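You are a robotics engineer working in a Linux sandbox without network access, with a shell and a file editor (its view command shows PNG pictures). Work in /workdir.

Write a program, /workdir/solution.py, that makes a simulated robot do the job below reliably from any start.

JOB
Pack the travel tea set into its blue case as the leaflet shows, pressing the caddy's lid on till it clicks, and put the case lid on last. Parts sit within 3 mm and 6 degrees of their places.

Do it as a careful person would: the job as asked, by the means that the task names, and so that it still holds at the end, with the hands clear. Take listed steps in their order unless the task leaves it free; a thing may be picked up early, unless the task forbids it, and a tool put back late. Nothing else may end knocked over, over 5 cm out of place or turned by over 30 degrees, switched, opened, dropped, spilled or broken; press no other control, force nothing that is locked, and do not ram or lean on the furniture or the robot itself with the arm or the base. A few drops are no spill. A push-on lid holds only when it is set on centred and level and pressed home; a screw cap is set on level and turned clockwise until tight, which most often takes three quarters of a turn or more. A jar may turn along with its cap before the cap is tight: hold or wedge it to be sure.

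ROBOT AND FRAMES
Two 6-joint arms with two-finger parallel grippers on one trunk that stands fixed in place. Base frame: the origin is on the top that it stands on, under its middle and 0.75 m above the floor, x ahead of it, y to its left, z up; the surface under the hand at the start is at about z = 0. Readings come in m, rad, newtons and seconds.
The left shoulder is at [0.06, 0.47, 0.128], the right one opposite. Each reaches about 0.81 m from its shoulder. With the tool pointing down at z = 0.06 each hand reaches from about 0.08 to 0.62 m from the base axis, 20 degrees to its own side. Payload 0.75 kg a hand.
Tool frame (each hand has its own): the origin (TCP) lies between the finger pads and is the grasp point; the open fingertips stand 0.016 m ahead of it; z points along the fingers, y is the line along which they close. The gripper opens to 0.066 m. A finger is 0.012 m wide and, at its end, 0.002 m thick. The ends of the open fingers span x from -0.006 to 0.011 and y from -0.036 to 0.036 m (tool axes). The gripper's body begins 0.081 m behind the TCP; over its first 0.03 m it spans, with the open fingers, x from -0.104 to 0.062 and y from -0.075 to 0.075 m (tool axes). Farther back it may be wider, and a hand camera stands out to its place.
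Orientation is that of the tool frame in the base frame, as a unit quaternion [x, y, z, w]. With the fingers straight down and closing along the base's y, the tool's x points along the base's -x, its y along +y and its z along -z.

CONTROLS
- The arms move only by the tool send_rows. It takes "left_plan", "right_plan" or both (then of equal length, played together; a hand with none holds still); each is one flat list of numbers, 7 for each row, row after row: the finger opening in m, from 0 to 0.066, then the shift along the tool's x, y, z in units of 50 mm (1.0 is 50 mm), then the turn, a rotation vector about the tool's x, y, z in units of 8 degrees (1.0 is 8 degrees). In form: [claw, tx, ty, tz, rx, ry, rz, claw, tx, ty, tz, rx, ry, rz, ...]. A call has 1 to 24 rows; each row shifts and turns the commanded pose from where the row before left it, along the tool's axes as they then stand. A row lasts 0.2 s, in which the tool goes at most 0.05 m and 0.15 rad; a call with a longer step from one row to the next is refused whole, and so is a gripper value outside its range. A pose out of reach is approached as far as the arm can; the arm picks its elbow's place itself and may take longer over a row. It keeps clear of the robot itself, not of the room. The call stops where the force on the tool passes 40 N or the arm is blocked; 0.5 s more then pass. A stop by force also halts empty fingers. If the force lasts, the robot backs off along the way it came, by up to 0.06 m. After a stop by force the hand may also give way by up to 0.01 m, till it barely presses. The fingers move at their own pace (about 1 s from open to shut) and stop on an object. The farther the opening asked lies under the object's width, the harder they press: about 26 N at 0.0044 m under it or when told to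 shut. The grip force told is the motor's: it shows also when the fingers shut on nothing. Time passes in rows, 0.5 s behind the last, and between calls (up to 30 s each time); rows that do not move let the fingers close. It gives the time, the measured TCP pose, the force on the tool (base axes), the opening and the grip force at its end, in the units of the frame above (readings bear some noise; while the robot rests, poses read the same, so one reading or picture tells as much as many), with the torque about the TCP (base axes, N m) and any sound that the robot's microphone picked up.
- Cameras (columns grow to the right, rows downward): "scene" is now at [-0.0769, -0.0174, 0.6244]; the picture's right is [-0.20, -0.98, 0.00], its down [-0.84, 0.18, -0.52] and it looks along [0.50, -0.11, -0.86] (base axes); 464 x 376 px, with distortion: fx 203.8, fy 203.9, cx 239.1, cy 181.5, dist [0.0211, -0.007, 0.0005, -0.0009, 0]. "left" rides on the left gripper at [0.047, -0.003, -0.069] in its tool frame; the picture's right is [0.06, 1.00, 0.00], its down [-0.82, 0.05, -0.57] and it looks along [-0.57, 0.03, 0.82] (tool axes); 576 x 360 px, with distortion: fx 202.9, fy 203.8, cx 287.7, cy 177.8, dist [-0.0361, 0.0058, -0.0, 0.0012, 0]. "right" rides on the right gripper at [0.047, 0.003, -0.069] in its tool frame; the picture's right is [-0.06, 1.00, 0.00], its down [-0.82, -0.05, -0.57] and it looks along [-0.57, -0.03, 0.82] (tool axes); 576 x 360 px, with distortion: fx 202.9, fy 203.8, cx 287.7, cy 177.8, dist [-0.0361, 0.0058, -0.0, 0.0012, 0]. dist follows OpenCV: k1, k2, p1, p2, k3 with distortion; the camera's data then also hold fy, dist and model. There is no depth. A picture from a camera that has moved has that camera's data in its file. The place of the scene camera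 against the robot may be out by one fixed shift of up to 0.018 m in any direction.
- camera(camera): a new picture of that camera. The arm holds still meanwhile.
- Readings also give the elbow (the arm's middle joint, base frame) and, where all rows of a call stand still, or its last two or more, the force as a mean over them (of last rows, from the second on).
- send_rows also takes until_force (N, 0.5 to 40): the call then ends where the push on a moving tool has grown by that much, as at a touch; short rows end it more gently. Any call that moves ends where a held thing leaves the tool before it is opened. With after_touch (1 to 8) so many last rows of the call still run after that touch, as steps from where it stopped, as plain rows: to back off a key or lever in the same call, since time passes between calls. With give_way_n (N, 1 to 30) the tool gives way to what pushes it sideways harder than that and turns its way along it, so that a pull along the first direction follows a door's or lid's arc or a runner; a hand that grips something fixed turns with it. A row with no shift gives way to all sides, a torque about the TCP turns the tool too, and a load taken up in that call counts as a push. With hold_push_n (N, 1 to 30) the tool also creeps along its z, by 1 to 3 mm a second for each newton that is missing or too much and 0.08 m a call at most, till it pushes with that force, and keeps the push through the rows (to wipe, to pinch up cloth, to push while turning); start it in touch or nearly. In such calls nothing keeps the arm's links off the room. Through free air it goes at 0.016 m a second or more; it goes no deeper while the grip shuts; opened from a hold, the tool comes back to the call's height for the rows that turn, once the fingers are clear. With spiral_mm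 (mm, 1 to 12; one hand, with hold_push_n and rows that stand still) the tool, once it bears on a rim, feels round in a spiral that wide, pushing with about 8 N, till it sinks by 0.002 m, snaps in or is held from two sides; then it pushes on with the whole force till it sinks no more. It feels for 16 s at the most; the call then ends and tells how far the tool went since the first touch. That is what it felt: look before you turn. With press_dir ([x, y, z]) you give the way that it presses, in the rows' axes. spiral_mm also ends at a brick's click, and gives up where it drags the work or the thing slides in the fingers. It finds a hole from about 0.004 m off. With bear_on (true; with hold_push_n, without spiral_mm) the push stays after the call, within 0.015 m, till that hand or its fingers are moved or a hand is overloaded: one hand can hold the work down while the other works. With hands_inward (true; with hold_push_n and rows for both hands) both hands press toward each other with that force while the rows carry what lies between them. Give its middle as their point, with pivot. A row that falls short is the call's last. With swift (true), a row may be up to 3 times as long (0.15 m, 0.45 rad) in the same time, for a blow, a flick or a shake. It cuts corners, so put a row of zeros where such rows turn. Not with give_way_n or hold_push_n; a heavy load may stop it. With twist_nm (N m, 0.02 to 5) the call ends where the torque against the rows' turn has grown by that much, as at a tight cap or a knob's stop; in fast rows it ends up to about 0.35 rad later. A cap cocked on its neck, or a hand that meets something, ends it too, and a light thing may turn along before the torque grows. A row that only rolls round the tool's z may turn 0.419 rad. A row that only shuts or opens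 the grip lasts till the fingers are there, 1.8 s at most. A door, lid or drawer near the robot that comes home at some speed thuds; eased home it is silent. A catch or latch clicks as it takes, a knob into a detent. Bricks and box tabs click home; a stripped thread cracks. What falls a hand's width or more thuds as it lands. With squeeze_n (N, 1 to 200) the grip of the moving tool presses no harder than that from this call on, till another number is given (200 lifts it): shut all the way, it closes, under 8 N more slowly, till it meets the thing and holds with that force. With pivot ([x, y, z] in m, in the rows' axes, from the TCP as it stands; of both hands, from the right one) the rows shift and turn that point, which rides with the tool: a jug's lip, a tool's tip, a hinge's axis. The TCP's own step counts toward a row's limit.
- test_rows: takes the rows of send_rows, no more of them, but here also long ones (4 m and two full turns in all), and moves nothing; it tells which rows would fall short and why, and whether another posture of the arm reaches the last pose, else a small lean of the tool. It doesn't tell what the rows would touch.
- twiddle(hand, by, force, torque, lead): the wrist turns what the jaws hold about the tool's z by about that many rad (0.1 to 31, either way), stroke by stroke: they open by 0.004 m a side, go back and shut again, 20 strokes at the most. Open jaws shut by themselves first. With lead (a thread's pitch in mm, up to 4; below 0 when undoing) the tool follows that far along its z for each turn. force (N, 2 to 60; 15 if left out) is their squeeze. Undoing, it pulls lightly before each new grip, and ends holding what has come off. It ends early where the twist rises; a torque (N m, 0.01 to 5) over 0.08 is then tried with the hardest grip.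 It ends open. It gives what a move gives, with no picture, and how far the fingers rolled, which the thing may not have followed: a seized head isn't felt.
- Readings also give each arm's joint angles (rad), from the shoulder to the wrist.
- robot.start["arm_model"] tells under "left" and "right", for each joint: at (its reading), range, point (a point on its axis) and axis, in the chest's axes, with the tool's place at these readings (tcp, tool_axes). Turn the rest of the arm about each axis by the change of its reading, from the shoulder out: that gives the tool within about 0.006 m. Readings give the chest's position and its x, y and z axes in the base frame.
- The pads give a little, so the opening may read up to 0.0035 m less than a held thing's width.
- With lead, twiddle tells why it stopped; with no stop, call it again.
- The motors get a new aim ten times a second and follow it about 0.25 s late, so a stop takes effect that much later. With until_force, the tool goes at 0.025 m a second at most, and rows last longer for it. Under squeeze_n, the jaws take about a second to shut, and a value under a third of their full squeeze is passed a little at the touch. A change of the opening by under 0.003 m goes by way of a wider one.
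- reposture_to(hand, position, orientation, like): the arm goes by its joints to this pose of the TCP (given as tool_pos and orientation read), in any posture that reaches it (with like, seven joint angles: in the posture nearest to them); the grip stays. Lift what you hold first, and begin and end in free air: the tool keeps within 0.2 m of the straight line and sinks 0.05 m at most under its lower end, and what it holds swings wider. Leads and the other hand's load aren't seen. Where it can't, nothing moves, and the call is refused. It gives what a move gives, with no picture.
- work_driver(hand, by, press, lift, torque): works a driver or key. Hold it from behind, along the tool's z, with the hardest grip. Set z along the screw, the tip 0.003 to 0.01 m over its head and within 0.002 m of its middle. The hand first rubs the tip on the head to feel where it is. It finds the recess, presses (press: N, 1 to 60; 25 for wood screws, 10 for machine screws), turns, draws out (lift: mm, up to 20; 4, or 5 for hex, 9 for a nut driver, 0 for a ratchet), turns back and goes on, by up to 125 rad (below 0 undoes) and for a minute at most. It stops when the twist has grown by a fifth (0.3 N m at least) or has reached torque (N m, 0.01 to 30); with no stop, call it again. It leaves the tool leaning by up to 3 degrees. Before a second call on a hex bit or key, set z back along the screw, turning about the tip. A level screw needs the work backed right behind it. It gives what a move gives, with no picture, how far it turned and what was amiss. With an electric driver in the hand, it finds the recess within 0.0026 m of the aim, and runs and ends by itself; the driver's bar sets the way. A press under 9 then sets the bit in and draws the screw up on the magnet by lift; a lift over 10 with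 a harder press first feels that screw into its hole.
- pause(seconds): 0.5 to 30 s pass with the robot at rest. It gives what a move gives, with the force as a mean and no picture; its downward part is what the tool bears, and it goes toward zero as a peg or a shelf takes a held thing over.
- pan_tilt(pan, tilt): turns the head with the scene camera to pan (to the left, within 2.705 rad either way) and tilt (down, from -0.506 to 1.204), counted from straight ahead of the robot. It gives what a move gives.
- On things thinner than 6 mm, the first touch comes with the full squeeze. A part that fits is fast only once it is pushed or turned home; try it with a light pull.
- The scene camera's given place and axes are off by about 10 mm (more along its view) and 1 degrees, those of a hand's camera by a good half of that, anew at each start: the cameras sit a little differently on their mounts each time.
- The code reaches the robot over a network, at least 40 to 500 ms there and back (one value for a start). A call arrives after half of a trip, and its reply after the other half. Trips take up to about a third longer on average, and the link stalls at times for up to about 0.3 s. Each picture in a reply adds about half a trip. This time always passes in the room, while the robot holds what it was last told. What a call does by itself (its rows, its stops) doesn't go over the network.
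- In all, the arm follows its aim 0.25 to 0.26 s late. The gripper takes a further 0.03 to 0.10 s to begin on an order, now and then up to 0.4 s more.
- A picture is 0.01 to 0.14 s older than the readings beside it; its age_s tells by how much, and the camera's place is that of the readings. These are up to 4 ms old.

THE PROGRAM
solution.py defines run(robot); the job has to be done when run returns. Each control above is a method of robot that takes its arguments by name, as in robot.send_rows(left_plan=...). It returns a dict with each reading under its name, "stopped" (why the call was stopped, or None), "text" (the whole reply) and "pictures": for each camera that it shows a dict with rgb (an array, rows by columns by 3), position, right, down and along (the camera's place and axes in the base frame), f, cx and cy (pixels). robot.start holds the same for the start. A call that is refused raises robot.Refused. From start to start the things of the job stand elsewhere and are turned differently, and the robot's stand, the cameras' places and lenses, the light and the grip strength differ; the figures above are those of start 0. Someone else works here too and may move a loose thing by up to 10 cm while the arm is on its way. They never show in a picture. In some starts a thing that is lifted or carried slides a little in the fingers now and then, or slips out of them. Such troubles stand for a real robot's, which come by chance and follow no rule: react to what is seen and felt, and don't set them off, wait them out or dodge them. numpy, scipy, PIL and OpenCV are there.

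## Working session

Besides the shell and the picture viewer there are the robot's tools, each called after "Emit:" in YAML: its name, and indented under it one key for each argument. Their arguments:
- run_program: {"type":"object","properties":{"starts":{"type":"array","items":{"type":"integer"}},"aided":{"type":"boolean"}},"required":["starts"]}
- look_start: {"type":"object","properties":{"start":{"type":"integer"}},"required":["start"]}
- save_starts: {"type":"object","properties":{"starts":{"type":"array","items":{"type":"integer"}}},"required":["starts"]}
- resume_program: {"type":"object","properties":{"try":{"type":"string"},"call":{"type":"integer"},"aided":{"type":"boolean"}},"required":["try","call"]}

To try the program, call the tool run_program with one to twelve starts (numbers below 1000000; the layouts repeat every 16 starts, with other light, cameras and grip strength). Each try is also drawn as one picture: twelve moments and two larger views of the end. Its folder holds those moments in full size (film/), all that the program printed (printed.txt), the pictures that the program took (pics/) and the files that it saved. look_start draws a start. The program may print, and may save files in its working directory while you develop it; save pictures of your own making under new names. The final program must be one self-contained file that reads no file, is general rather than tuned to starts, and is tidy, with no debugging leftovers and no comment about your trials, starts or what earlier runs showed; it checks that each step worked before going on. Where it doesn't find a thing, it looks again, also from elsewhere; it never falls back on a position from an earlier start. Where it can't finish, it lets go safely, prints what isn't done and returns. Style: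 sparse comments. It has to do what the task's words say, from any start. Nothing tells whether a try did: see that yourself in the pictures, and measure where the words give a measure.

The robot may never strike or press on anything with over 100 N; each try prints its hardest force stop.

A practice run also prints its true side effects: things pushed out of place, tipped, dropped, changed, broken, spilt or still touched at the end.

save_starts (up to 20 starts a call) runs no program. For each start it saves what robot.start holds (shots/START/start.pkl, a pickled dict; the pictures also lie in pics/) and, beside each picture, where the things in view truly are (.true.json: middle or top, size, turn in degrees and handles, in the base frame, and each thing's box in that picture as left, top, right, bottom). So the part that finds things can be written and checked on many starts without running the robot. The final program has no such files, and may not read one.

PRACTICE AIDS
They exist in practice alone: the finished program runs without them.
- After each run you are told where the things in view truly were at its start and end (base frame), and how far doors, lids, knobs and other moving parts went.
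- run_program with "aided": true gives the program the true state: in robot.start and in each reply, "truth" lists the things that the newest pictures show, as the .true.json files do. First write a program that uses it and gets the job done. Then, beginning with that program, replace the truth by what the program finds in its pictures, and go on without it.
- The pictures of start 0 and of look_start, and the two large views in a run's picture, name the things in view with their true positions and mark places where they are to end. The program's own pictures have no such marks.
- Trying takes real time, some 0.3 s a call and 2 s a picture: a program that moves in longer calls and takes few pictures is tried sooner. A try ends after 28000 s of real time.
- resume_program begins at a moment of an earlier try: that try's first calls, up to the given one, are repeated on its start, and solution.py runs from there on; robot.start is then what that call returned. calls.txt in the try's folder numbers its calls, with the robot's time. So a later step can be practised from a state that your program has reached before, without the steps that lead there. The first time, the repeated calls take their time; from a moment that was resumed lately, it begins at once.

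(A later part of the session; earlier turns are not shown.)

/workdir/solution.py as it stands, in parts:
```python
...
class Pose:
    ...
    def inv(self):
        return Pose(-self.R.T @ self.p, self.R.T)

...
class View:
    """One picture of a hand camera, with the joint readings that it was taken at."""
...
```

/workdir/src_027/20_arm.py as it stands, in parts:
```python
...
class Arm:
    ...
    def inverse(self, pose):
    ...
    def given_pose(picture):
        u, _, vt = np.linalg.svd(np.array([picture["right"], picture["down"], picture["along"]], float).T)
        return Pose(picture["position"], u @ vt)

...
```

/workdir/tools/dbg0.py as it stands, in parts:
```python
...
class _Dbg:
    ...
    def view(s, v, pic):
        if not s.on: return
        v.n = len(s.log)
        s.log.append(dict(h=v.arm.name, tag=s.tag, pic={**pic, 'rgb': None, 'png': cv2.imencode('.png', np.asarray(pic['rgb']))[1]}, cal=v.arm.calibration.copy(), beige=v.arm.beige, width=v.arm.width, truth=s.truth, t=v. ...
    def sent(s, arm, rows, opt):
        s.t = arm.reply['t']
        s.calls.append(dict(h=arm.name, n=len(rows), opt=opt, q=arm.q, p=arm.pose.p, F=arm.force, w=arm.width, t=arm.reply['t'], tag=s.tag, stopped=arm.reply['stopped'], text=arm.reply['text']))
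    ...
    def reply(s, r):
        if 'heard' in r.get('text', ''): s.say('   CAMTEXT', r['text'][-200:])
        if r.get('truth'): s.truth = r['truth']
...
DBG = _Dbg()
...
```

```bash
cd /workdir && cat src/50_calib.py src/60_plan.py src/65_table.py
```

```text
# ---------------------------------------------------------------- calibration

CASE_TOP = 0.037


def spot_case(view, centre, radius, yaws):
    """Coarse search for the six dark pockets."""
    light = cv2.GaussianBlur(np.log(view.rgb[..., :2].mean(2).astype(np.float32) + 8), (0, 0), 1.5)
    probes = np.array([np.vstack([circle(0.3 * r, -0.01, x, y)[::10, :3], circle(r + 6 * MM, 0, x, y)[::5, :3]])
                       for x, y, r in Case.POCKETS])
    offsets, best = grid(radius, 6 * MM), (-np.inf, None)
    for yaw in yaws:
        pose = upright(centre[0], centre[1], CASE_TOP, yaw)
        uv = view.project(pose(probes) + offsets[:, None, None])
        seen, values = view.shows(uv), sample(light, uv)
        contrast = np.clip(np.sort(values[..., 4:], -1)[..., 2] - values[..., :4].mean(-1), -0.7, 0.9)
        scores = np.where(seen[..., :4].all(-1) & (seen[..., 4:].sum(-1) > 5), contrast, 0.2).sum(1)
        if scores.max() > best[0]:
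            best = scores.max(), pose.shifted(offsets[scores.argmax()])
    return best[1]


def fit_case(view, guess):
    case = fit(Thing(CASE, guess), [view], spread=(0.02, 0.02, 0.02, 0.07, 0.07, 0.1), reaches=(10, 8, 6, 4, 3, 2, 1.5, 1.5), play=0.01)
    return case if case.score > 0.42 and case.support > 90 else None


def calibrate(sightings):
    """Fits the arms' hidden errors, and the case's place, to (view, case as seen in it) pairs."""
    arms = list({view.arm: None for view, _ in sightings})
    measured = []
    for view, case in sightings:
        lever = np.eye(6)
        lever[:3, 3:] = np.cross(np.eye(3), case.pose.p - view.pose.p).T
        noise = case.covariance + lever * np.repeat([0.35 * MM, 0.0016], 3) ** 2 @ lever.T
        measured.append((view, case.pose, np.linalg.inv(np.linalg.cholesky(noise))))

    def residuals(x):
        case = upright(x[0], x[1], CASE_TOP, x[2])
        fitted = dict(zip(arms, x[3:].reshape(-1, 18) * CALIBRATION_SPREAD))
        out = [x[3:]]
        for view, seen, whiten in measured:
            c = fitted[view.arm]
            camera = view.arm.true_tool(view.q, c) @ view.arm.true_mount(c)
            out.append(whiten @ (view.pose @ camera.inv() @ case).minus(seen))
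        return np.concatenate(out)

    first = sightings[0][1].pose
    x = np.r_[first.p[:2], first.yaw, np.concatenate([arm.calibration / CALIBRATION_SPREAD for arm in arms])]
    x = least_squares(residuals, x, x_scale="jac", max_nfev=10).x
    x = least_squares(residuals, x, x_scale="jac", loss="cauchy", f_scale=3, max_nfev=20).x
    DBG.res = residuals(x)[len(x) - 3:].reshape(-1, 6) #dbg
    for arm, c in zip(arms, x[3:].reshape(-1, 18)):
        arm.calibration = c * CALIBRATION_SPREAD
        tops = [(view, case.pose(CASE.paint[1][1])) for view, case in sightings if view.arm is arm]
        arm.beige = np.median(np.vstack([sample(view.tints(), view.project(top))[in_sight(top, view, [])] for view, top in tops]), 0)
    return upright(x[0], x[1], CASE_TOP, x[2])


def first_sight_of_case(views):
    for view in views:
        coarse = spot_case(view, view.pose.p, 0.25, np.arange(-40, 41, 8) * DEG)
        case = fit_case(view, spot_case(view, coarse.p, 0.02, coarse.yaw + np.arange(-6, 7, 3) * DEG))
        if case:
            return case.pose
    return None


def calibrate_on(views, guess):
    """Calibrates on these pictures, first from rough sightings, then from close ones. Gives the case's pose."""
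    for rough in (True, False):
        near = [spot_case(view, guess.p, 0.05, guess.yaw + np.arange(-8, 9, 4) * DEG) if rough else guess for view in views]
        sightings = [(view, case) for view, case in zip(views, map(fit_case, views, near)) if case]
        if not sightings:
            raise Trouble("the case is not to be seen")
        guess = calibrate(sightings)
        for view in views:
            view.place()
    DBG.say('calibrated', len(sightings), np.abs(DBG.res).max()) #dbg
    return guess


# ---------------------------------------------------------------- planning

Handling = namedtuple("Handling", "contact tips width entry play")
# height at which the pads touch, height of the fingertips, width there, how deep the part goes into its place, and its play there
HANDLING = {shape: Handling(*np.array(measures) * MM) for shape, measures in {
    TEAPOT: (37, 28, 57, 19, 1.5), STRAINER: (43, 38, 51, 36, 2), TEAPOT_LID: (23, 14.5, 15.6, 7, 1.8), CUP: (38, 26, 45, 19, 1.4),
    CADDY: (45, 34, 45, 19, 1.4), CADDY_LID: (8, 2.5, 46, 10, 1.4), CASE_LID: (112.6, 94, 12, 10, 1.5)}.items()}
Plan = namedtuple("Plan", "cost arm grip goal direct")
YAWS = np.arange(0, 360, 15) * DEG
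HOVER, APPROACH, MARGIN, PACE = 12 * MM, 75 * MM, 16 * MM, 20 * MM
BODY = np.array([(x, y, -h) for x in (-20, 20) for y in np.linspace(-75, 75, 9) for h in (78, 102)]
                + [(x, y, -h) for x in (40, 62) for y in (-22, 0, 22) for h in (72, 105)]
                + [(x, y, -h) for x in (-45, -70, -95, -118) for y in (-25, 0, 25) for h in (95, 145)]
                + [(x, y, -h) for x, y, _ in 35 * RING[::5] for h in (130, 170, 210, 240)]) * MM
ROBOT = [Thing(Post(*post), Pose()) for post in (
    ((0, 0, 0), (0, 0, 0.05), 0.04), ((0, 0, 0), (-0.04, 0, 0.6), 0.022),
    ((0.06, 0.47, -0.05), (0.06, 0.47, 0.08), 0.085), ((0.06, -0.47, -0.05), (0.06, -0.47, 0.08), 0.085))]

HAND_RODS = [Thing(Post(*post), Pose()) for post in (
    ((0, 0, -0.03), (0, 0, -0.25), 0.036), ((0, -0.06, -0.09), (0, 0.06, -0.09), 0.024), ((0.04, 0, -0.105), (-0.095, 0, -0.12), 0.032))]


def hand_points(opening):
    sections = [[np.interp(h, FINGER[:, 0], FINGER[:, k]) for k in range(3)] for h in np.array([-17, -11, -4, 4, 14, 25, 38, 52, 66]) * MM]
    fingers = [(PAD + x * w, side * (opening / 2 + y), -h) for h, w, t in sections for side in (-1, 1) for x in (-1, 0, 1) for y in (0, t)]
    return np.vstack([fingers, BODY])


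def gaps(points, obstacles, within=0.03):
    """Distances from the points to the table and to each obstacle that comes near."""
    out = [points[:, 2].min()]
    for thing in pieces(obstacles):
        near = points[norm(points - thing.middle, axis=1) < thing.shape.bound + within]
        if len(near):
            out.append(thing.distance(near).min())
    return np.array(out)


def wide_opening(shape):
    return min(FULL_OPEN, HANDLING[shape].width + (16 * MM if HANDLING[shape].width > 0.03 else 24 * MM))


def slack_opening(shape):
    return min(FULL_OPEN, HANDLING[shape].width + 8 * MM)


def clearance(shape):
    """How high over its place a part is brought in; the case lid has to clear what is packed."""
    return 105 * MM if shape is CASE_LID else HOVER


def grip_pose(shape, yaw, pitch):
    """The tool's pose in the part's frame. A grip from the side or from below takes the part by its middle."""
    contact, tips = HANDLING[shape][:2]
    if abs(pitch) > 65 * DEG:
        contact, overlap = 0.55 * shape.height, 9 * MM
    else:
        overlap = np.clip((contact - tips - 5.5 * MM * abs(np.sin(pitch))) / np.cos(pitch), 4 * MM, 17 * MM)
    return tool_pose(contact * UP, yaw, pitch) @ Pose((-PAD, 0, overlap - TIP))


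def way_in(part, tool):
    return -tool.axis if lying(part) else part.pose.axis


def overlap(part, tool):
    """How far the fingertips reach past the part's top."""
    way = way_in(part, tool)
    return (part.hull @ way).max() - tool((PAD, 0, TIP)) @ way


def slides(part, tool, angles):
    """Poses that a part may have slid or swung to in the fingers."""
    pad = tool((PAD, 0, TIP / 2))
    swings = [Pose(pad, rot(a * DEG * tool.R[:, 1])) @ Pose(-pad) for a in angles]
    return [part.at((swing @ part.pose).raised(-drop * MM)) for swing in swings for drop in (-4, 0, 5, 10)]


def pitches(part):
    if lying(part):
        angles = np.array([20, 30, 40, 50, 60, 75, 90, 105, 120, 135]) * DEG
        return np.r_[-angles, angles]
    return np.array([-16, -8, 0, 8, 16] if part.shape is CADDY_LID else [-27, -18, -9, 0, 9, 18, 27]) * DEG


def grip_costs(arm, part, tilts, opening, rise, obstacles, landmarks=None):
    """How awkward it is to have the hand on the part there, for each pitch and yaw of the grip."""
    costs = np.full((len(tilts), len(YAWS)), np.inf)
    points, mount = hand_points(opening), arm.true_mount()
    obstacles = [o for o in pieces(obstacles) if o.distance(part.middle) < 0.25]
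    for (i, pitch), (j, yaw) in product(enumerate(tilts), enumerate(YAWS)):
        if part.shape is CASE_LID and abs(np.cos(yaw)) > 0.01 or part.shape is TEAPOT and abs(np.cos(yaw)) < 0.6:
            continue
        tool = part.pose @ grip_pose(part.shape, yaw, pitch)
        way = way_in(part, tool)
        top = tool.shifted(rise * way)
        if abs(tool.R[2, 1]) > 0.6 or tool.axis[2] > -0.45 or not (arm.reaches(tool, 6 * MM) and arm.reaches(top, 3 * MM)):
            continue
        clear = gaps(np.vstack([tool(points) + step * way for step in (0, 0.012, 0.03, APPROACH)]), obstacles)
        if clear.min() < 0.5 * MM:
            continue
        q = arm.joints_for(tool)
        costs[i, j] = (6 * ramp(clear, 12 * MM, 0) ** 2).sum() + (lean(-tool.axis) ** 2).sum() * 3
        costs[i, j] += 8 * tool.R[2, 1] ** 2 if lying(part) else (pitch / (20 * DEG)) ** 2
        costs[i, j] += ramp(arm.stretch(top), 0.56, REACH) ** 2 + 2 * ramp(abs(q[5]), 2.2, 3.0) ** 2
        costs[i, j] += sum(1.5 * np.exp(-norm(tool.minus(old) / np.repeat([0.03, 0.5], 3)) ** 2) for old in arm.tried)
        if landmarks is not None:
            x, y, z = (top @ mount).inv()(landmarks).T
            costs[i, j] += 2 * ramp(np.mean((y > -0.85 * z) & (y < -0.15 * z) & (np.abs(x) < 1.3 * z)), 0.35, 0.05)
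    return costs


def best_carry(pick, place, turns):
    """The cheapest grip for a carry: cost, pitch index, yaw index, and the turn in yaw steps added at the goal."""
    total = np.array([pick + np.roll(place, -turn, axis=1) for turn in turns])
    k, i, j = np.unravel_index(total.argmin(), total.shape)
    return total[k, i, j], i, j, turns[k]


def route(arm, target, obstacles):
    """Way points up, across and down to the target, as low as is clear; if need be, bowed away from the robot."""
    start, points, best = arm.pose, hand_points(max(arm.opening, arm.width)), (3 * MM, None)
    margin = 2 * MARGIN if arm.load and arm.load.shape is CASE_LID else MARGIN
    if arm.load:
        points = np.vstack([points, arm.load.hull])
    for bow, height in product((0, 0.06), np.arange(0.06 if arm.load else 0.1, 0.36, 0.012)):
        a, b = (pose.raised(max(height - pose.p[2], 0)) for pose in (start, target))
        across = arm.line(a, b, 0.02)
        ways = [a, across[len(across) // 2].shifted([bow, 0, 0]), b] if bow else [a, b]
        path = [a] + [pose for here, there in zip(ways, ways[1:]) for pose in arm.line(here, there, 0.02)]
        clear = np.inf
        for pose in path:
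            clear = min(clear, gaps(arm.eased(pose)(points), obstacles, margin + MM).min())
            if clear < best[0]:
                break
        if clear > margin:
            return [*ways, target]
        if clear > best[0] + 2 * MM:
            best = clear, [*ways, target]
    if best[1] is None:
        raise Trouble(f"the {arm.name} arm finds no clear way")
    return best[1]


def low_route(arm, target, obstacles, board):
    """Way points that keep the load close over the board and go round what stands there, so that it has not far to fall."""
    stations = [arm.pose, *arm.line(arm.pose, target, PACE)]
    aside = PACE * unit(np.cross(UP, target.p - arm.pose.p))
    load = np.vstack([arm.load.hull, arm.load.pose.p])
    points = np.vstack([hand_points(arm.width), load])
    floor = BOARD_TOP + max(MARGIN, target(load)[:, 2].max() - target(hand_points(arm.width))[:, 2].min() + 4 * MM)

    @cache
    def lowest(i, j):
        pose = stations[i].shifted(j * aside)
        off_board = board.distance(pose(load) * [1, 1, 0]).max() > 0.012
        pose = pose.raised(max(0.045 * off_board, floor) - pose(load)[:, 2].min())
        while pose.p[2] < 0.25:
            gap = gaps(pose(points), obstacles).min()
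            if gap > MARGIN - MM:
                return pose if arm.reaches(pose) else None
            pose = pose.raised(max(MARGIN - gap, 6 * MM))
        return None

    goal, queue, done = (len(stations) - 1, 0), [(0.0, 0.0, [(0, 0)])], set()
    while queue and lowest(0, 0) and lowest(*goal):
        _, cost, cells = heapq.heappop(queue)
        if cells[-1] == goal:
            path = [lowest(*cell) for cell in cells]
            heights = maximum_filter1d([pose.p[2] for pose in path], 3)
            return [pose.raised(z - pose.p[2]) for pose, z in zip(path, heights)] + [target]
        if cells[-1] in done:
            continue
        done.add(cells[-1])
        here = lowest(*cells[-1])
        for cell in ((cells[-1][0] + i, cells[-1][1] + j) for i in (0, 1) for j in (-1, 0, 1)):
            there = lowest(*cell) if cell not in done and cell[0] <= goal[0] and abs(cell[1]) < 7 else None
            if there and abs(arm.joints_for(there)[5] - arm.joints_for(here)[5]) < 1:
                excess = max(pose(load)[:, 2].min() for pose in (here, there)) - floor
                total = cost + norm(there.p - here.p) * (1 + 5 * ramp(excess, 0, 0.04))
                heapq.heappush(queue, (total + norm(there.p - target.p), total, cells + [cell]))
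    return None


def vantage(arm, point, distance, yaw, pitch, roll, high=0.4):
    """The tool pose that shows the point that high above the middle of the hand's picture."""
    camera = tool_pose(np.zeros(3), yaw, pitch, roll) @ arm.true_mount()
    return tool_pose(point - camera(distance * unit(np.array([0, -high, 1]))), yaw, pitch, roll)


# ---------------------------------------------------------------- the table

ORDER = [TEAPOT, STRAINER, TEAPOT_LID, CUP, CUP, CUP, CUP, CADDY, CADDY_LID, CASE_LID]
POCKET_OF = {TEAPOT: [(0, -np.pi / 2)], CADDY: [(1, np.pi)], CUP: [(2, 0), (3, 0), (4, 0), (5, 0)]}
STACKED_ON = {STRAINER: (TEAPOT, 20 * MM), TEAPOT_LID: (STRAINER, 40 * MM), CADDY_LID: (CADDY, 52 * MM)}
RELAY_COST = 5.0
ANY_TURN = range(len(YAWS))


class Table:
    """What is known of the things, and how best to carry them. Slots and packed parts are in the case's frame."""

    def __init__(self, arms):
        self.arms = arms
        self.case, self.board = None, None
        self.fixed, self.loose, self.packed = list(ROBOT), [], []

    def set_case(self, pose):
        self.case = Thing(Group([Thing(CASE, Pose()), *self.packed]), upright(*pose.p[:2], CASE_TOP, pose.yaw))

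    def to_do(self):
        return without(ORDER, self.packed)

    def missing(self):
        return without(ORDER, self.packed + self.loose)

    def obstacles(self, but=None):
        return [thing for thing in [self.case, self.board, *self.fixed, *self.loose] if thing and thing is not but]

    def screens(self, but=None):
        """What may hide a thing from a camera."""
        return [thing for thing in self.obstacles(but) if thing is not self.board and thing not in ROBOT]

    def slots(self, shape):
        if shape is CASE_LID:
            return [upright(0, 0, Case.LEDGE)]
        if shape in STACKED_ON:
            below, height = STACKED_ON[shape]
            return [part.pose.raised(height) for part in self.packed if part.shape is below]
        slots = [upright(*Case.POCKETS[k, :2], Case.FLOOR, yaw) for k, yaw in POCKET_OF[shape]]
        return [slot for slot in slots if all(norm(part.pose.p - slot.p) > 0.02 for part in self.packed)]

    def places(self, centre=(0.25, 0.0), radius=0.56, dropped=False):
        """Where a part may rest: on the table, on the case, in its pockets or, once dropped, on another part."""
        places = grid(radius, 6 * MM) + [centre[0], centre[1], 0]
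        places = places[(places[:, 0] > -0.03) & (places[:, 0] < 0.56)]
        for thing in self.fixed:
            places = places[(thing.distance(places + 0.02 * UP) > 0.012) & (thing.distance(places + 0.06 * UP) > 0.0)]
        over = (np.abs(self.case.pose.inv()(places)[:, :2]) < Case.INSERT).all(1)
        levels = [places[~over], places[over] + (CASE_TOP - 5 * MM) * UP, places[over] + (CASE_TOP + Case.FLOOR) * UP]
        for thing in self.loose + pieces([self.case])[1:] if dropped else ():
            top = places + (thing.hull[:, 2].max() - 5 * MM) * UP
            levels.append(top[thing.distance(top) < 0.024])
        return np.vstack(levels)

    def levelled(self, thing):
        """Takes a part with nothing to lean on as upright. A lying one gets a level y axis."""
        if thing.shape is CASE_LID:
            return thing
        edge = abs((np.abs(self.board.pose.inv()(thing.pose.p)[:2]) - BOARD.half).max())
        near = [other for other in pieces(self.screens()) if norm(other.middle - thing.middle) > 0.015]
        alone = edge > 0.036 and gaps(thing.hull, near)[1:].min(initial=1) > 6 * MM and not self.beyond_board(thing.middle)
        if thing.pose.tilt < (28 if alone else 8 if edge > 0.018 else 4) * DEG:
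            return thing.at(stood_up(thing))
        if lying(thing):
            thing = spun(thing, np.arctan2(thing.pose.R[2, 1], thing.pose.R[2, 0]))
            thing.doubt = np.pi if thing.shape in (TEAPOT, CADDY) else 0.0
        return thing

    def discover(self, shapes, views, places):
        found = search(shapes, views, self.screens(), places[::5] if shapes == [CASE_LID] else places)
        found = [thing for thing in found if thing.score > PLAIN or len(views) > 1]
        self.loose += [self.levelled(oriented(thing, views, self.screens() + [t for t in found if t is not thing])) for thing in found]
        DBG.say('  discover', *[f'{t.shape.name}:{t.score:.2f}' for t in found], *[t.pose.p * 1000 for t in found if len(found) == 1]) #dbg
        return bool(found)

    def at_case(self, thing):
        return self.case.distance(thing.hull).min() < 0.012

    def beyond_board(self, points):
        x, y, _ = np.moveaxis(self.board.pose.inv()(points), -1, 0)
        return np.maximum(np.maximum(x - BOARD.half[0], np.abs(y) - BOARD.half[1]), 0)

    def sunk(self, thing):
        """How deep the thing seems to reach into the board or the table."""
        on_board = (np.abs(self.board.pose.inv()(thing.hull)[:, :2]) < BOARD.half - 8 * MM).all(1)
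        return max((on_board * BOARD_TOP - thing.hull[:, 2]).max(), 0)

    def pick_costs(self, arm, part, tilts, but):
        """Clutter may stand past the board's ends and far edge, so the hand does not lean out that way."""
        costs = grip_costs(arm, part.at(part.pose.raised(self.sunk(part))), tilts, wide_opening(part.shape), 0.03, self.obstacles(but))
        wrists = part.pose([[grip_pose(part.shape, yaw, pitch)(-0.15 * UP) for yaw in YAWS] for pitch in tilts])
        return np.where(self.beyond_board(wrists) > self.beyond_board(part.middle) + 0.06, np.inf, costs)

    def place_costs(self, arm, part, goal, tilts):
        rise = HANDLING[part.shape].entry + clearance(part.shape)
        landmarks = None if part.shape is CASE_LID else self.case.pose(CASE.lines[::9, :3])
        return grip_costs(arm, part.at(goal), tilts, slack_opening(part.shape), rise, self.obstacles(part), landmarks)

    def free_spots(self, part, count):
        """Clear places on the board, near the middle between the arms."""
        spots = self.board.pose(grid(0.35, 0.015))
        spots = spots[(np.abs(self.board.pose.inv()(spots)[:, :2]) < BOARD.half - 0.035).all(1)]
        room = np.min([o.distance(spots + h * UP) for o in self.screens(part) for h in (0.008, 0.025, 0.05)], 0)
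        merit = np.minimum(room, 0.07) - 0.3 * np.maximum(np.max([norm(spots - a.shoulder, axis=1) for a in self.arms], 0) - 0.54, 0)
        merit[room < part.shape.radius + 8 * MM] = -np.inf
        chosen = []
        while len(chosen) < count and np.isfinite(merit.max()):
            chosen.append(upright(*spots[merit.argmax()]))
            merit[norm(spots - chosen[-1].p, axis=1) < 0.05] = -np.inf
        return chosen

    def plan(self, part, aside=None):
        """The best carry to the part's slot, or to a free spot from which a later grip gets there, or to the place aside."""
        shape, slot = part.shape, self.slots(part.shape)[0]
        turns = {TEAPOT: [0], CADDY: [0], CASE_LID: [0, len(YAWS) // 2]}.get(shape, ANY_TURN)
        tilts, level = pitches(part), pitches(part.at(slot))
        pick = {arm: self.pick_costs(arm, part, tilts, part) for arm in self.arms}
        place = {arm: self.place_costs(arm, part, aside or self.case.pose @ slot, level) for arm in self.arms}

        def option(arm, carry, where, extra, direct=False):
            cost, i, j, turn = carry
            return Plan(cost + extra, arm, grip_pose(shape, YAWS[j], tilts[i]), where @ upright(0, 0, 0, YAWS[turn]), direct)

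        def cheapest():
            return min([plan.cost for plan in plans], default=np.inf)

        plans = [option(arm, best_carry(pick[arm], place[arm], turns), aside or slot, 0, not aside) for arm in self.arms if not lying(part)]
        spots = self.free_spots(part, 3) if shape is not CASE_LID and cheapest() > RELAY_COST + 3 else []
        stand = [{arm: self.place_costs(arm, part, spot, tilts) for arm in self.arms} for spot in spots]
        for spot, drop in zip(spots, stand):
            again = {arm: self.pick_costs(arm, part.at(spot), level, part) for arm in self.arms}
            for turn in ANY_TURN:
                onward = min(best_carry(np.roll(again[a], -turn, axis=1), place[a], turns)[0] for a in self.arms)
                plans += [option(arm, best_carry(pick[arm], drop[arm], [turn]), spot, onward + RELAY_COST) for arm in self.arms]
        if lying(part) and cheapest() == np.inf:
            for (spot, drop), heading in product(zip(spots[:2], stand), YAWS[::4]):
                rest = resting(shape, spot.p, rot_z(heading) @ rot_y(np.pi / 2))
                onward = min(best_carry(self.pick_costs(a, part.at(rest), tilts, part), drop[a], ANY_TURN)[0] for a in self.arms)
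                plans += [option(arm, best_carry(pick[arm], self.place_costs(arm, part, rest, tilts), ANY_TURN), rest, onward)
                          for arm in self.arms]
        if cheapest() == np.inf:
            self.loose.remove(part)
            raise Trouble(f"neither hand can get the {shape.name} to its place")
        return min(plans, key=lambda plan: plan.cost)

    def rests_for_load(self, arm):
        """Where the hand can stand its load up on the board, the handiest first."""
        rests, points = [], hand_points(slack_opening(arm.load.shape))
        for spot, yaw in product(self.free_spots(arm.load, 5), YAWS):
            rest = spot @ upright(0, 0, 0, yaw)
            tool = rest @ arm.load.pose.inv()
            if arm.reaches(tool, 3 * MM) and arm.reaches(tool.raised(0.03)):
                clear = gaps(tool(points), self.obstacles())
                if clear.min() > 0:
                    rests.append((ramp(clear, 15 * MM, 0).sum() + 0.2 * norm(arm.joints_for(tool) - arm.q), rest))
        return [rest for _, rest in sorted(rests, key=lambda entry: entry[0])]

    def choose(self, shape):
        """The part for the next slot; of the cups, the one that serves the later slots best too."""
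        parts = [thing for thing in self.loose if thing.shape is shape]
        if len(parts) == 1:
            return parts[0]
        level = pitches(Thing(shape, Pose()))
        picks = [[self.pick_costs(arm, part, level, part) for arm in self.arms] for part in parts]
        places = [[self.place_costs(arm, parts[0], self.case.pose @ slot, level) for arm in self.arms] for slot in self.slots(shape)[:len(parts)]]
        cost = np.array([[min(RELAY_COST + 6, *(best_carry(a, b, ANY_TURN)[0] for a, b in zip(pick, place))) for pick in picks] for place in places])
        cost -= 20 * np.array([part.hull[:, 2].min() > 1.5 * BOARD_TOP for part in parts])
        order = min(permutations(range(len(parts))), key=lambda o: cost[range(len(cost)), o] @ 0.9 ** np.arange(len(cost)))
        return parts[order[0]]
```

```bash
cd /workdir && grep -n -B6 -A6 "def view_of" src/20_arm.py; grep -n "view_of" -r src tools | grep -v "\.pyc"; cat tools/build.py
```

```text
104-    def look(self):
105-        reply = self.robot.camera(camera=self.name)
106-        self.listen(reply)
107-        DBG.reply(reply) #dbg
108-        return self.view_of(reply["pictures"][self.name])
109-
110:    def view_of(self, picture):
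111-        view = View(picture, self, self.inverse(self.given_pose(picture) @ self.mount.inv()))
112-        DBG.view(view, picture) #dbg
113-        return view
114-
115-    def finger_mask(self, view):
116-        mask = np.zeros(view.rgb.shape[:2], np.uint8)
src/20_arm.py:108:        return self.view_of(reply["pictures"][self.name])
src/20_arm.py:110:    def view_of(self, picture):
tools/off.py:19:    v=a.view_of(e['pic']);v.tag=e['tag'];return v
tools/lib.py:300:        return self.view_of(reply["pictures"][self.name])
tools/lib.py:302:    def view_of(self, picture):
tools/cover.py:20:    v=a.view_of(rb.start['pictures'][h]);im=v.rgb[:,:,::-1].copy();im[v.hidden,2]=150;ims.append(im)
import sys,glob
# build.py final | dev [extra.py] | lib
mode=sys.argv[1]
s=''.join(open(f).read() for f in sorted(glob.glob('/workdir/src/*.py')))
if mode=='final':
    s=''.join(l for l in s.splitlines(True) if '#dbg' not in l)
else:
    s+=open('/workdir/tools/dbg0.py').read()
    for f in sys.argv[2:]: s+='\n\n'+open(f).read()
open('/workdir/tools/lib.py' if mode=='lib' else '/workdir/solution.py','w').write(s)
```

```bash
cd /workdir && python3 - <<'E'
p='src/20_arm.py';s=open(p).read()
s=s.replace('''        view = View(picture, self, self.inverse(self.given_pose(picture) @ self.mount.inv()))
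        DBG.view(view, picture) #dbg
        return view
''','''        return DBG.view(View(picture, self, self.inverse(self.given_pose(picture) @ self.mount.inv())), picture) #dbg
        return View(picture, self, self.inverse(self.given_pose(picture) @ self.mount.inv()))
''')
open(p,'w').write(s)
p='tools/dbg0.py';s=open(p).read()
s=s.replace('''        if not s.on: return
        v.n = len(s.log)''','''        if not s.on: return v
        v.n = len(s.log)''')
s=s.replace('''truth=s.truth, t=v.arm.reply['t']))
''','''truth=s.truth, t=v.arm.reply['t']))
        return v
''')
open(p,'w').write(s)
E
sed -n 5,13p tools/dbg0.py; python3 tools/build.py lib; python3 tools/build.py final && python3 tools/undef.py && grep -n -A3 "def view_of" solution.py && python3 -c "import solution" && rm -rf src_027 __pycache__ && cp -r src src_028 && cp solution.py src_028/solution_final.py.txt && md5sum solution.py && awk '{ if (length($0) > m) m = length($0) } END { print m }' solution.py
```

```text
class _Dbg:
    def __init__(s): s.log = []; s.tag = ''; s.truth = None; s.calls = []; s.on = True; s.fits = []; s.lines = []; s.t = 0; s.worlds = []; s.states = {}; s.offset = 0; s.start = None
    def view(s, v, pic):
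        if not s.on: return v
        v.n = len(s.log)
        s.log.append(dict(h=v.arm.name, tag=s.tag, pic={**pic, 'rgb': None, 'png': cv2.imencode('.png', np.asarray(pic['rgb']))[1]}, cal=v.arm.calibration.copy(), beige=v.arm.beige, width=v.arm.width, truth=s.truth, t=v.arm.reply['t']))
        return v
    def sent(s, arm, rows, opt):
        s.t = arm.reply['t']
unused globals ['run', 'Handling', '_', 'Post']
unused methods []
unknown attrs set()
300:    def view_of(self, picture):
301-        return View(picture, self, self.inverse(self.given_pose(picture) @ self.mount.inv()))
302-
303-    def finger_mask(self, view):
309d40cbc019e026ed29ca05e4707819  solution.py
149
```

Emit:
run_program:
  starts: [1065,1066,1067,1068,1069,1070,1071,1072]

```text
start 1065: the program ran to its end; ended at 729 s after 547 calls; force stops 0; side effects: none; picture: runs/028_start1065/film.png
truly, at the start (base frame, m): green tea cup middle [0.143, 0.214, 0.026], turned -51.0 degrees; green tea cup middle [0.101, -0.113, 0.02], turned 9.0 degrees; green tea cup middle [0.217, -0.07, 0.029], turned -111.0 degrees; green tea cup middle [0.266, 0.128, 0.029], turned -98.0 degrees; green travel teapot middle [0.385, 0.198, 0.037], turned -90.0 degrees; steel tea strainer middle [0.385, 0.125, 0.033], turned -90.0 degrees; green teapot lid middle [0.3, 0.205, 0.023], turned -90.0 degrees; red tea caddy middle [0.128, 0.1, 0.031], turned -103.0 degrees; blue case lid middle [0.317, -0.302, 0.069], turned -79.0 degrees; gold caddy lid middle [0.141, -0.038, 0.013], turned 29.0 degrees; tea set case middle [0.35, -0.04, 0.023], turned -90.0 degrees; tea set work board middle [0.3, -0.07, 0.005], turned -90.0 degrees; wooden bead middle [0.243, 0.28, 0.021], turned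 10.0 degrees; wooden bead middle [0.251, 0.293, 0.021], turned 135.0 degrees; wooden bead middle [0.229, 0.287, 0.021], turned -14.0 degrees; wooden bead middle [0.257, 0.307, 0.021], turned -100.0 degrees
truly, at the end (base frame, m): blue case lid middle [0.35, -0.039, 0.087], turned -90.0 degrees; case lid middle [0.234, 0.331, 0.029], turned to -0.0 degrees (shut 0.0, open 170.0); wooden bead middle [0.228, 0.321, 0.021], turned -150.0 degrees; bead case middle [0.234, 0.331, 0.021], turned -117.0 degrees; wooden bead middle [0.195, 0.321, 0.021], turned 35.0 degrees; wooden bead middle [0.209, 0.314, 0.021], turned 60.0 degrees; wooden bead middle [0.223, 0.307, 0.021], turned 85.0 degrees; upper notebook cover middle [0.287, 0.363, 0.014], turned to -0.0 degrees (shut 0.0, open 178.0); wooden bead middle [0.186, 0.308, 0.021], turned -90.0 degrees; notebook middle [0.287, 0.363, 0.01], turned -72.0 degrees; lower notebook cover middle [0.285, 0.361, 0.007], turned to -0.0 degrees (shut 0.0, open 178.0); notebook middle [0.285, 0.361, 0.003], turned -73.0 degrees; scribble pad middle [0.245, -0.5, 0.004], turned -98.0 degrees; tissue roll middle [0.409, 0.482, 0.05], turned -82.0 degrees; marker cap middle [0.484, 0.414, 0.06], turned -168.0 degrees; marker cap middle [0.5, 0.42, 0.05], turned -160.0 degrees
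truly, parts that move: case lid turns from 0 (shut) to 170 (open) degrees: -0 at the start, -0 to -0 on the way, -0 at the end; upper notebook cover turns from 0 (shut) to 178 (open) degrees: -0 at the start, -0 to -0 on the way, -0 at the end; lower notebook cover turns from 0 (shut) to 178 (open) degrees: -0 at the start, -0 to -0 on the way, -0 at the end
the strainer does not sit right
The tea set is packed.

start 1066: the program ran to its end; ended at 882 s after 495 calls; force stops 0; side effects: none; picture: runs/028_start1066/film.png
truly, at the start (base frame, m): green tea cup middle [0.157, 0.164, 0.029], turned -66.0 degrees; green tea cup middle [0.201, 0.085, 0.029], turned -23.0 degrees; green tea cup middle [0.089, -0.131, 0.02], turned -22.0 degrees; green tea cup middle [0.29, 0.101, 0.029], turned 31.0 degrees; green travel teapot middle [0.377, 0.207, 0.036], turned -84.0 degrees; steel tea strainer middle [0.385, 0.075, 0.033], turned -90.0 degrees; green teapot lid middle [0.22, -0.01, 0.023], turned 134.0 degrees; red tea caddy middle [0.128, 0.079, 0.031], turned -71.0 degrees; blue case lid middle [0.291, -0.42, 0.069], turned -173.0 degrees; gold caddy lid middle [0.118, -0.031, 0.008], turned -143.0 degrees; tea set case middle [0.35, -0.09, 0.023], turned -90.0 degrees; tea set work board middle [0.3, -0.12, 0.005], turned -90.0 degrees; wooden bead middle [0.243, 0.23, 0.021], turned 10.0 degrees; wooden bead middle [0.251, 0.243, 0.021], turned 135.0 degrees; wooden bead middle [0.229, 0.237, 0.021], turned -14.0 degrees; wooden bead middle [0.257, 0.257, 0.021], turned -100.0 degrees
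truly, at the end (base frame, m): blue case lid middle [0.351, -0.09, 0.087], turned -90.0 degrees; case lid middle [0.234, 0.281, 0.029], turned to -0.0 degrees (shut 0.0, open 170.0); bead case middle [0.234, 0.281, 0.021], turned -117.0 degrees; upper notebook cover middle [0.287, 0.313, 0.014], turned to -0.0 degrees (shut 0.0, open 178.0); notebook middle [0.287, 0.313, 0.01], turned -72.0 degrees; lower notebook cover middle [0.286, 0.311, 0.007], turned to -0.0 degrees (shut 0.0, open 178.0); notebook middle [0.286, 0.311, 0.003], turned -73.0 degrees; tissue roll middle [0.409, 0.432, 0.05], turned -82.0 degrees; scribble pad middle [0.245, -0.55, 0.004], turned -98.0 degrees; marker cap middle [0.484, 0.364, 0.06], turned -168.0 degrees; marker cap middle [0.5, 0.37, 0.05], turned -160.0 degrees; blue jumbo whiteboard marker middle [0.489, 0.316, 0.043], turned -168.0 degrees; plastic spatula middle [0.479, 0.307, 0.033], turned -149.0 degrees; marker cap middle [0.479, 0.301, 0.017], turned -87.0 degrees; blue pocket whiteboard marker middle [0.505, 0.328, 0.039], turned -160.0 degrees; black pocket whiteboard marker middle [0.511, 0.34, 0.016], turned -89.0 degrees
truly, parts that move: case lid turns from 0 (shut) to 170 (open) degrees: -0 at the start, -0 to -0 on the way, -0 at the end; upper notebook cover turns from 0 (shut) to 178 (open) degrees: -0 at the start, -0 to -0 on the way, -0 at the end; lower notebook cover turns from 0 (shut) to 178 (open) degrees: -0 at the start, -0 to -0 on the way, -0 at the end
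The tea set is packed.

start 1067: the program ran to its end; ended at 549 s after 433 calls; force stops 0; side effects: none; picture: runs/028_start1067/film.png
truly, at the start (base frame, m): green tea cup middle [0.125, -0.015, 0.02], turned 39.0 degrees; green tea cup middle [0.127, 0.239, 0.02], turned 108.0 degrees; green tea cup middle [0.2, -0.013, 0.029], turned -100.0 degrees; green tea cup middle [0.364, 0.334, 0.02], turned -45.0 degrees; green travel teapot middle [0.251, 0.223, 0.037], turned 159.0 degrees; steel tea strainer middle [0.401, 0.191, 0.033], turned -68.0 degrees; green teapot lid middle [0.141, 0.092, 0.019], turned 103.0 degrees; red tea caddy middle [0.346, -0.144, 0.04], turned 127.0 degrees; blue case lid middle [0.311, -0.312, 0.069], turned -30.0 degrees; gold caddy lid middle [0.142, -0.109, 0.013], turned 64.0 degrees; tea set case middle [0.35, 0.01, 0.023], turned -90.0 degrees; tea set work board middle [0.3, -0.02, 0.005], turned -90.0 degrees; wooden bead middle [0.243, 0.33, 0.021], turned 10.0 degrees; wooden bead middle [0.251, 0.343, 0.021], turned 135.0 degrees; wooden bead middle [0.229, 0.337, 0.021], turned -14.0 degrees; wooden bead middle [0.257, 0.357, 0.021], turned -100.0 degrees
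truly, at the end (base frame, m): blue case lid middle [0.351, 0.01, 0.087], turned 90.0 degrees; case lid middle [0.234, 0.381, 0.029], turned to -0.0 degrees (shut 0.0, open 170.0); bead case middle [0.234, 0.381, 0.021], turned -117.0 degrees; upper notebook cover middle [0.287, 0.413, 0.014], turned to -0.0 degrees (shut 0.0, open 178.0); notebook middle [0.287, 0.413, 0.01], turned -72.0 degrees; lower notebook cover middle [0.286, 0.411, 0.007], turned to -0.0 degrees (shut 0.0, open 178.0); notebook middle [0.286, 0.411, 0.003], turned -73.0 degrees; scribble pad middle [0.245, -0.45, 0.004], turned -98.0 degrees; tissue roll middle [0.409, 0.532, 0.05], turned -82.0 degrees; marker cap middle [0.484, 0.464, 0.06], turned -168.0 degrees; plastic spatula middle [0.479, 0.407, 0.033], turned -149.0 degrees; blue jumbo whiteboard marker middle [0.489, 0.416, 0.043], turned -168.0 degrees; marker cap middle [0.479, 0.401, 0.017], turned -87.0 degrees; marker cap middle [0.481, 0.42, 0.013], turned -89.0 degrees; blue pocket whiteboard marker middle [0.505, 0.428, 0.039], turned -160.0 degrees; black pocket whiteboard marker middle [0.511, 0.44, 0.016], turned -89.0 degrees
truly, parts that move: case lid turns from 0 (shut) to 170 (open) degrees: -0 at the start, -0 to -0 on the way, -0 at the end; upper notebook cover turns from 0 (shut) to 178 (open) degrees: -0 at the start, -0 to -0 on the way, -0 at the end; lower notebook cover turns from 0 (shut) to 178 (open) degrees: -0 at the start, -0 to -0 on the way, -0 at the end
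The tea set is packed.

start 1068: the program ran to its end; ended at 638 s after 445 calls; force stops 0; side effects: none; picture: runs/028_start1068/film.png
truly, at the start (base frame, m): green tea cup middle [0.23, 0.195, 0.029], turned 35.0 degrees; green tea cup middle [0.141, 0.049, 0.025], turned -42.0 degrees; green tea cup middle [0.137, 0.133, 0.024], turned 58.0 degrees; green tea cup middle [0.359, 0.111, 0.029], turned 169.0 degrees; green travel teapot middle [0.456, 0.208, 0.035], turned 162.0 degrees; steel tea strainer middle [0.086, -0.095, 0.024], turned 9.0 degrees; green teapot lid middle [0.35, 0.258, 0.02], turned 168.0 degrees; red tea caddy middle [0.358, -0.205, 0.04], turned -13.0 degrees; blue case lid middle [0.316, -0.357, 0.069], turned 163.0 degrees; gold caddy lid middle [0.234, -0.103, 0.017], turned -2.0 degrees; tea set case middle [0.35, -0.04, 0.023], turned -90.0 degrees; tea set work board middle [0.3, -0.07, 0.005], turned -90.0 degrees; tea set leaflet middle [0.552, -0.06, 0.133], turned -90.0 degrees; wooden bead middle [0.251, 0.293, 0.021], turned 135.0 degrees; wooden bead middle [0.243, 0.28, 0.021], turned 10.0 degrees; wooden bead middle [0.257, 0.307, 0.021], turned -100.0 degrees
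truly, at the end (base frame, m): blue case lid middle [0.351, -0.04, 0.087], turned -90.0 degrees; case lid middle [0.234, 0.331, 0.029], turned to -0.0 degrees (shut 0.0, open 170.0); wooden bead middle [0.214, 0.328, 0.021], turned -175.0 degrees; wooden bead middle [0.228, 0.321, 0.021], turned -150.0 degrees; bead case middle [0.234, 0.331, 0.021], turned -117.0 degrees; wooden bead middle [0.209, 0.314, 0.021], turned 60.0 degrees; upper notebook cover middle [0.287, 0.363, 0.014], turned to -0.0 degrees (shut 0.0, open 178.0); wooden bead middle [0.223, 0.307, 0.021], turned 85.0 degrees; notebook middle [0.287, 0.363, 0.01], turned -72.0 degrees; wooden bead middle [0.2, 0.301, 0.021], turned -65.0 degrees; lower notebook cover middle [0.286, 0.361, 0.007], turned to -0.0 degrees (shut 0.0, open 178.0); wooden bead middle [0.229, 0.287, 0.021], turned -14.0 degrees; notebook middle [0.286, 0.361, 0.003], turned -73.0 degrees; wooden bead middle [0.243, 0.28, 0.021], turned 10.0 degrees; scribble pad middle [0.245, -0.5, 0.004], turned -98.0 degrees; tissue roll middle [0.409, 0.482, 0.05], turned -82.0 degrees
truly, parts that move: case lid turns from 0 (shut) to 170 (open) degrees: -0 at the start, -0 to -0 on the way, -0 at the end; upper notebook cover turns from 0 (shut) to 178 (open) degrees: -0 at the start, -0 to -0 on the way, -0 at the end; round key a slides from 0 (shut) to 1 (open) mm: -0 at the start, -0 to -0 on the way, -0 at the end; lower notebook cover turns from 0 (shut) to 178 (open) degrees: -0 at the start, -0 to -0 on the way, -0 at the end
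The tea set is packed.

start 1069: the program ran to its end; ended at 538 s after 439 calls; force stops 0; side effects: none; picture: runs/028_start1069/film.png
truly, at the start (base frame, m): green tea cup middle [0.215, 0.205, 0.029], turned -90.0 degrees; green tea cup middle [0.167, 0.126, 0.029], turned -5.0 degrees; green tea cup middle [0.109, -0.085, 0.02], turned -165.0 degrees; green tea cup middle [0.099, 0.081, 0.02], turned 77.0 degrees; green travel teapot middle [0.385, 0.198, 0.037], turned -90.0 degrees; steel tea strainer middle [0.189, 0.023, 0.033], turned 9.0 degrees; green teapot lid middle [0.104, 0.204, 0.014], turned 143.0 degrees; red tea caddy middle [0.219, -0.121, 0.04], turned 176.0 degrees; blue case lid middle [0.295, -0.372, 0.069], turned 43.0 degrees; gold caddy lid middle [0.262, 0.127, 0.017], turned -120.0 degrees; wooden bead middle [0.243, 0.28, 0.021], turned 10.0 degrees; tea set case middle [0.35, -0.04, 0.023], turned -90.0 degrees; wooden bead middle [0.251, 0.293, 0.021], turned 135.0 degrees; tea set work board middle [0.3, -0.07, 0.005], turned -90.0 degrees; wooden bead middle [0.229, 0.287, 0.021], turned -14.0 degrees; wooden bead middle [0.257, 0.307, 0.021], turned -100.0 degrees
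truly, at the end (base frame, m): blue case lid middle [0.35, -0.041, 0.087], turned -90.0 degrees; case lid middle [0.234, 0.331, 0.029], turned to -0.0 degrees (shut 0.0, open 170.0); wooden bead middle [0.2, 0.335, 0.021], turned 160.0 degrees; wooden bead middle [0.214, 0.328, 0.021], turned -175.0 degrees; wooden bead middle [0.228, 0.321, 0.021], turned -150.0 degrees; bead case middle [0.234, 0.331, 0.021], turned -117.0 degrees; wooden bead middle [0.195, 0.321, 0.021], turned 35.0 degrees; wooden bead middle [0.209, 0.314, 0.021], turned 60.0 degrees; wooden bead middle [0.223, 0.307, 0.021], turned 85.0 degrees; wooden bead middle [0.257, 0.307, 0.021], turned -100.0 degrees; upper notebook cover middle [0.287, 0.363, 0.014], turned to -0.0 degrees (shut 0.0, open 178.0); wooden bead middle [0.238, 0.3, 0.021], turned 109.0 degrees; wooden bead middle [0.215, 0.294, 0.021], turned -40.0 degrees; notebook middle [0.287, 0.363, 0.01], turned -72.0 degrees; wooden bead middle [0.251, 0.293, 0.021], turned 135.0 degrees; wooden bead middle [0.229, 0.287, 0.021], turned -14.0 degrees
truly, parts that move: case lid turns from 0 (shut) to 170 (open) degrees: -0 at the start, -0 to -0 on the way, -0 at the end; upper notebook cover turns from 0 (shut) to 178 (open) degrees: -0 at the start, -0 to -0 on the way, -0 at the end
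The tea set is packed.

start 1070: the program ran to its end; ended at 679 s after 461 calls; force stops 0; side effects: none; picture: runs/028_start1070/film.png
truly, at the start (base frame, m): green tea cup middle [0.285, 0.198, 0.029], turned 56.0 degrees; green tea cup middle [0.215, 0.125, 0.029], turned -90.0 degrees; green tea cup middle [0.228, -0.048, 0.029], turned -132.0 degrees; green tea cup middle [0.134, 0.033, 0.024], turned 123.0 degrees; green travel teapot middle [0.38, 0.222, 0.037], turned -102.0 degrees; steel tea strainer middle [0.387, 0.113, 0.033], turned 81.0 degrees; green teapot lid middle [0.126, 0.124, 0.014], turned 85.0 degrees; red tea caddy middle [0.093, -0.127, 0.031], turned -74.0 degrees; blue case lid middle [0.27, -0.304, 0.069], turned 147.0 degrees; gold caddy lid middle [0.215, -0.12, 0.017], turned -90.0 degrees; tea set case middle [0.35, -0.04, 0.023], turned -90.0 degrees; tea set work board middle [0.3, -0.07, 0.005], turned -90.0 degrees; tea set leaflet middle [0.552, -0.06, 0.133], turned -90.0 degrees; wooden bead middle [0.243, 0.28, 0.021], turned 10.0 degrees; wooden bead middle [0.251, 0.293, 0.021], turned 135.0 degrees; wooden bead middle [0.229, 0.287, 0.021], turned -14.0 degrees
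truly, at the end (base frame, m): blue case lid middle [0.35, -0.041, 0.087], turned -90.0 degrees; case lid middle [0.234, 0.331, 0.029], turned to -0.0 degrees (shut 0.0, open 170.0); wooden bead middle [0.214, 0.328, 0.021], turned -175.0 degrees; bead case middle [0.234, 0.331, 0.021], turned -117.0 degrees; wooden bead middle [0.186, 0.308, 0.021], turned -90.0 degrees; upper notebook cover middle [0.287, 0.363, 0.014], turned to -0.0 degrees (shut 0.0, open 178.0); notebook middle [0.287, 0.363, 0.01], turned -72.0 degrees; lower notebook cover middle [0.285, 0.361, 0.007], turned to -0.0 degrees (shut 0.0, open 178.0); notebook middle [0.285, 0.361, 0.003], turned -73.0 degrees; scribble pad middle [0.245, -0.5, 0.004], turned -98.0 degrees; tissue roll middle [0.409, 0.482, 0.05], turned -82.0 degrees; marker cap middle [0.484, 0.414, 0.06], turned -168.0 degrees; blue jumbo whiteboard marker middle [0.489, 0.366, 0.043], turned -168.0 degrees; plastic spatula middle [0.479, 0.357, 0.033], turned -149.0 degrees; marker cap middle [0.479, 0.351, 0.017], turned -87.0 degrees; marker cap middle [0.481, 0.37, 0.013], turned -89.0 degrees
truly, parts that move: case lid turns from 0 (shut) to 170 (open) degrees: -0 at the start, -0 to -0 on the way, -0 at the end; upper notebook cover turns from 0 (shut) to 178 (open) degrees: -0 at the start, -0 to -0 on the way, -0 at the end; lower notebook cover turns from 0 (shut) to 178 (open) degrees: -0 at the start, -0 to -0 on the way, -0 at the end
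the strainer slipped out of the fingers
The tea set is packed.

start 1071: the program ran to its end; ended at 727 s after 458 calls; force stops 0; side effects: none; picture: runs/028_start1071/film.png
truly, at the start (base frame, m): green tea cup middle [0.126, 0.033, 0.02], turned 30.0 degrees; green tea cup middle [0.176, 0.138, 0.029], turned -37.0 degrees; green tea cup middle [0.215, 0.045, 0.029], turned -90.0 degrees; green tea cup middle [0.298, 0.106, 0.029], turned -93.0 degrees; green travel teapot middle [0.412, 0.215, 0.037], turned -110.0 degrees; steel tea strainer middle [0.385, 0.125, 0.033], turned -90.0 degrees; green teapot lid middle [0.3, 0.205, 0.023], turned -90.0 degrees; red tea caddy middle [0.215, -0.04, 0.04], turned -90.0 degrees; blue case lid middle [0.256, -0.301, 0.069], turned 1.0 degrees; gold caddy lid middle [0.158, -0.12, 0.017], turned -44.0 degrees; tea set case middle [0.35, -0.04, 0.023], turned -90.0 degrees; tea set work board middle [0.3, -0.07, 0.005], turned -90.0 degrees; wooden bead middle [0.243, 0.28, 0.021], turned 10.0 degrees; wooden bead middle [0.251, 0.293, 0.021], turned 135.0 degrees; wooden bead middle [0.229, 0.287, 0.021], turned -14.0 degrees; wooden bead middle [0.257, 0.307, 0.021], turned -100.0 degrees
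truly, at the end (base frame, m): blue case lid middle [0.351, -0.04, 0.087], turned 90.0 degrees; case lid middle [0.234, 0.331, 0.029], turned to -0.0 degrees (shut 0.0, open 170.0); wooden bead middle [0.2, 0.335, 0.021], turned 160.0 degrees; wooden bead middle [0.214, 0.328, 0.021], turned -175.0 degrees; bead case middle [0.234, 0.331, 0.021], turned -117.0 degrees; wooden bead middle [0.195, 0.321, 0.021], turned 35.0 degrees; wooden bead middle [0.242, 0.314, 0.021], turned -125.0 degrees; wooden bead middle [0.223, 0.307, 0.021], turned 85.0 degrees; upper notebook cover middle [0.287, 0.363, 0.014], turned to -0.0 degrees (shut 0.0, open 178.0); wooden bead middle [0.2, 0.301, 0.021], turned -65.0 degrees; notebook middle [0.287, 0.363, 0.01], turned -72.0 degrees; wooden bead middle [0.229, 0.287, 0.021], turned -14.0 degrees; lower notebook cover middle [0.285, 0.361, 0.007], turned to -0.0 degrees (shut 0.0, open 178.0); notebook middle [0.285, 0.361, 0.003], turned -73.0 degrees; scribble pad middle [0.245, -0.5, 0.004], turned -98.0 degrees; tissue roll middle [0.409, 0.482, 0.05], turned -82.0 degrees
truly, parts that move: case lid turns from 0 (shut) to 170 (open) degrees: -0 at the start, -0 to -0 on the way, -0 at the end; upper notebook cover turns from 0 (shut) to 178 (open) degrees: -0 at the start, -0 to -0 on the way, -0 at the end; lower notebook cover turns from 0 (shut) to 178 (open) degrees: -0 at the start, -0 to -0 on the way, -0 at the end
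the strainer is not where it was
The tea set is packed.

start 1072: the program ran to its end; ended at 562 s after 449 calls; force stops 0; side effects: none; picture: runs/028_start1072/film.png
truly, at the start (base frame, m): green tea cup middle [0.225, 0.119, 0.029], turned -165.0 degrees; green tea cup middle [0.095, 0.165, 0.02], turned 20.0 degrees; green tea cup middle [0.162, 0.027, 0.029], turned 161.0 degrees; green tea cup middle [0.378, 0.29, 0.02], turned 39.0 degrees; green travel teapot middle [0.385, 0.198, 0.037], turned -90.0 degrees; steel tea strainer middle [0.385, 0.125, 0.033], turned -90.0 degrees; green teapot lid middle [0.3, 0.205, 0.023], turned -90.0 degrees; red tea caddy middle [0.413, -0.193, 0.04], turned 172.0 degrees; blue case lid middle [0.255, -0.351, 0.069], turned 149.0 degrees; gold caddy lid middle [0.212, -0.078, 0.017], turned -132.0 degrees; tea set case middle [0.35, -0.04, 0.023], turned -90.0 degrees; tea set work board middle [0.3, -0.07, 0.005], turned -90.0 degrees; wooden bead middle [0.243, 0.28, 0.021], turned 10.0 degrees; tea set leaflet middle [0.552, -0.06, 0.133], turned -90.0 degrees; wooden bead middle [0.251, 0.293, 0.021], turned 135.0 degrees; wooden bead middle [0.229, 0.287, 0.021], turned -14.0 degrees
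truly, at the end (base frame, m): blue case lid middle [0.35, -0.039, 0.087], turned 90.0 degrees; case lid middle [0.234, 0.331, 0.029], turned to -0.0 degrees (shut 0.0, open 170.0); bead case middle [0.234, 0.331, 0.021], turned -117.0 degrees; wooden bead middle [0.223, 0.307, 0.022], turned 85.0 degrees; upper notebook cover middle [0.287, 0.364, 0.014], turned to -0.0 degrees (shut 0.0, open 178.0); notebook middle [0.287, 0.364, 0.01], turned -72.0 degrees; wooden bead middle [0.229, 0.287, 0.022], turned -14.0 degrees; lower notebook cover middle [0.286, 0.362, 0.007], turned to -0.0 degrees (shut 0.0, open 178.0); notebook middle [0.286, 0.362, 0.003], turned -73.0 degrees; scribble pad middle [0.245, -0.5, 0.004], turned -98.0 degrees; tissue roll middle [0.409, 0.482, 0.05], turned -82.0 degrees; marker cap middle [0.484, 0.414, 0.06], turned -168.0 degrees; marker cap middle [0.5, 0.42, 0.05], turned -160.0 degrees; blue jumbo whiteboard marker middle [0.489, 0.366, 0.043], turned -168.0 degrees; plastic spatula middle [0.479, 0.357, 0.033], turned -149.0 degrees; marker cap middle [0.479, 0.351, 0.017], turned -87.0 degrees
truly, parts that move: case lid turns from 0 (shut) to 170 (open) degrees: -0 at the start, -0 to -0 on the way, -0 at the end; upper notebook cover turns from 0 (shut) to 178 (open) degrees: -0 at the start, -0 to -0 on the way, -0 at the end; lower notebook cover turns from 0 (shut) to 178 (open) degrees: -0 at the start, -0 to -0 on the way, -0 at the end; binder clip lever turns from 0 (shut) to 38 (open) degrees: -0 at the start, -0 to -0 on the way, -0 at the end
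The tea set is packed.
```

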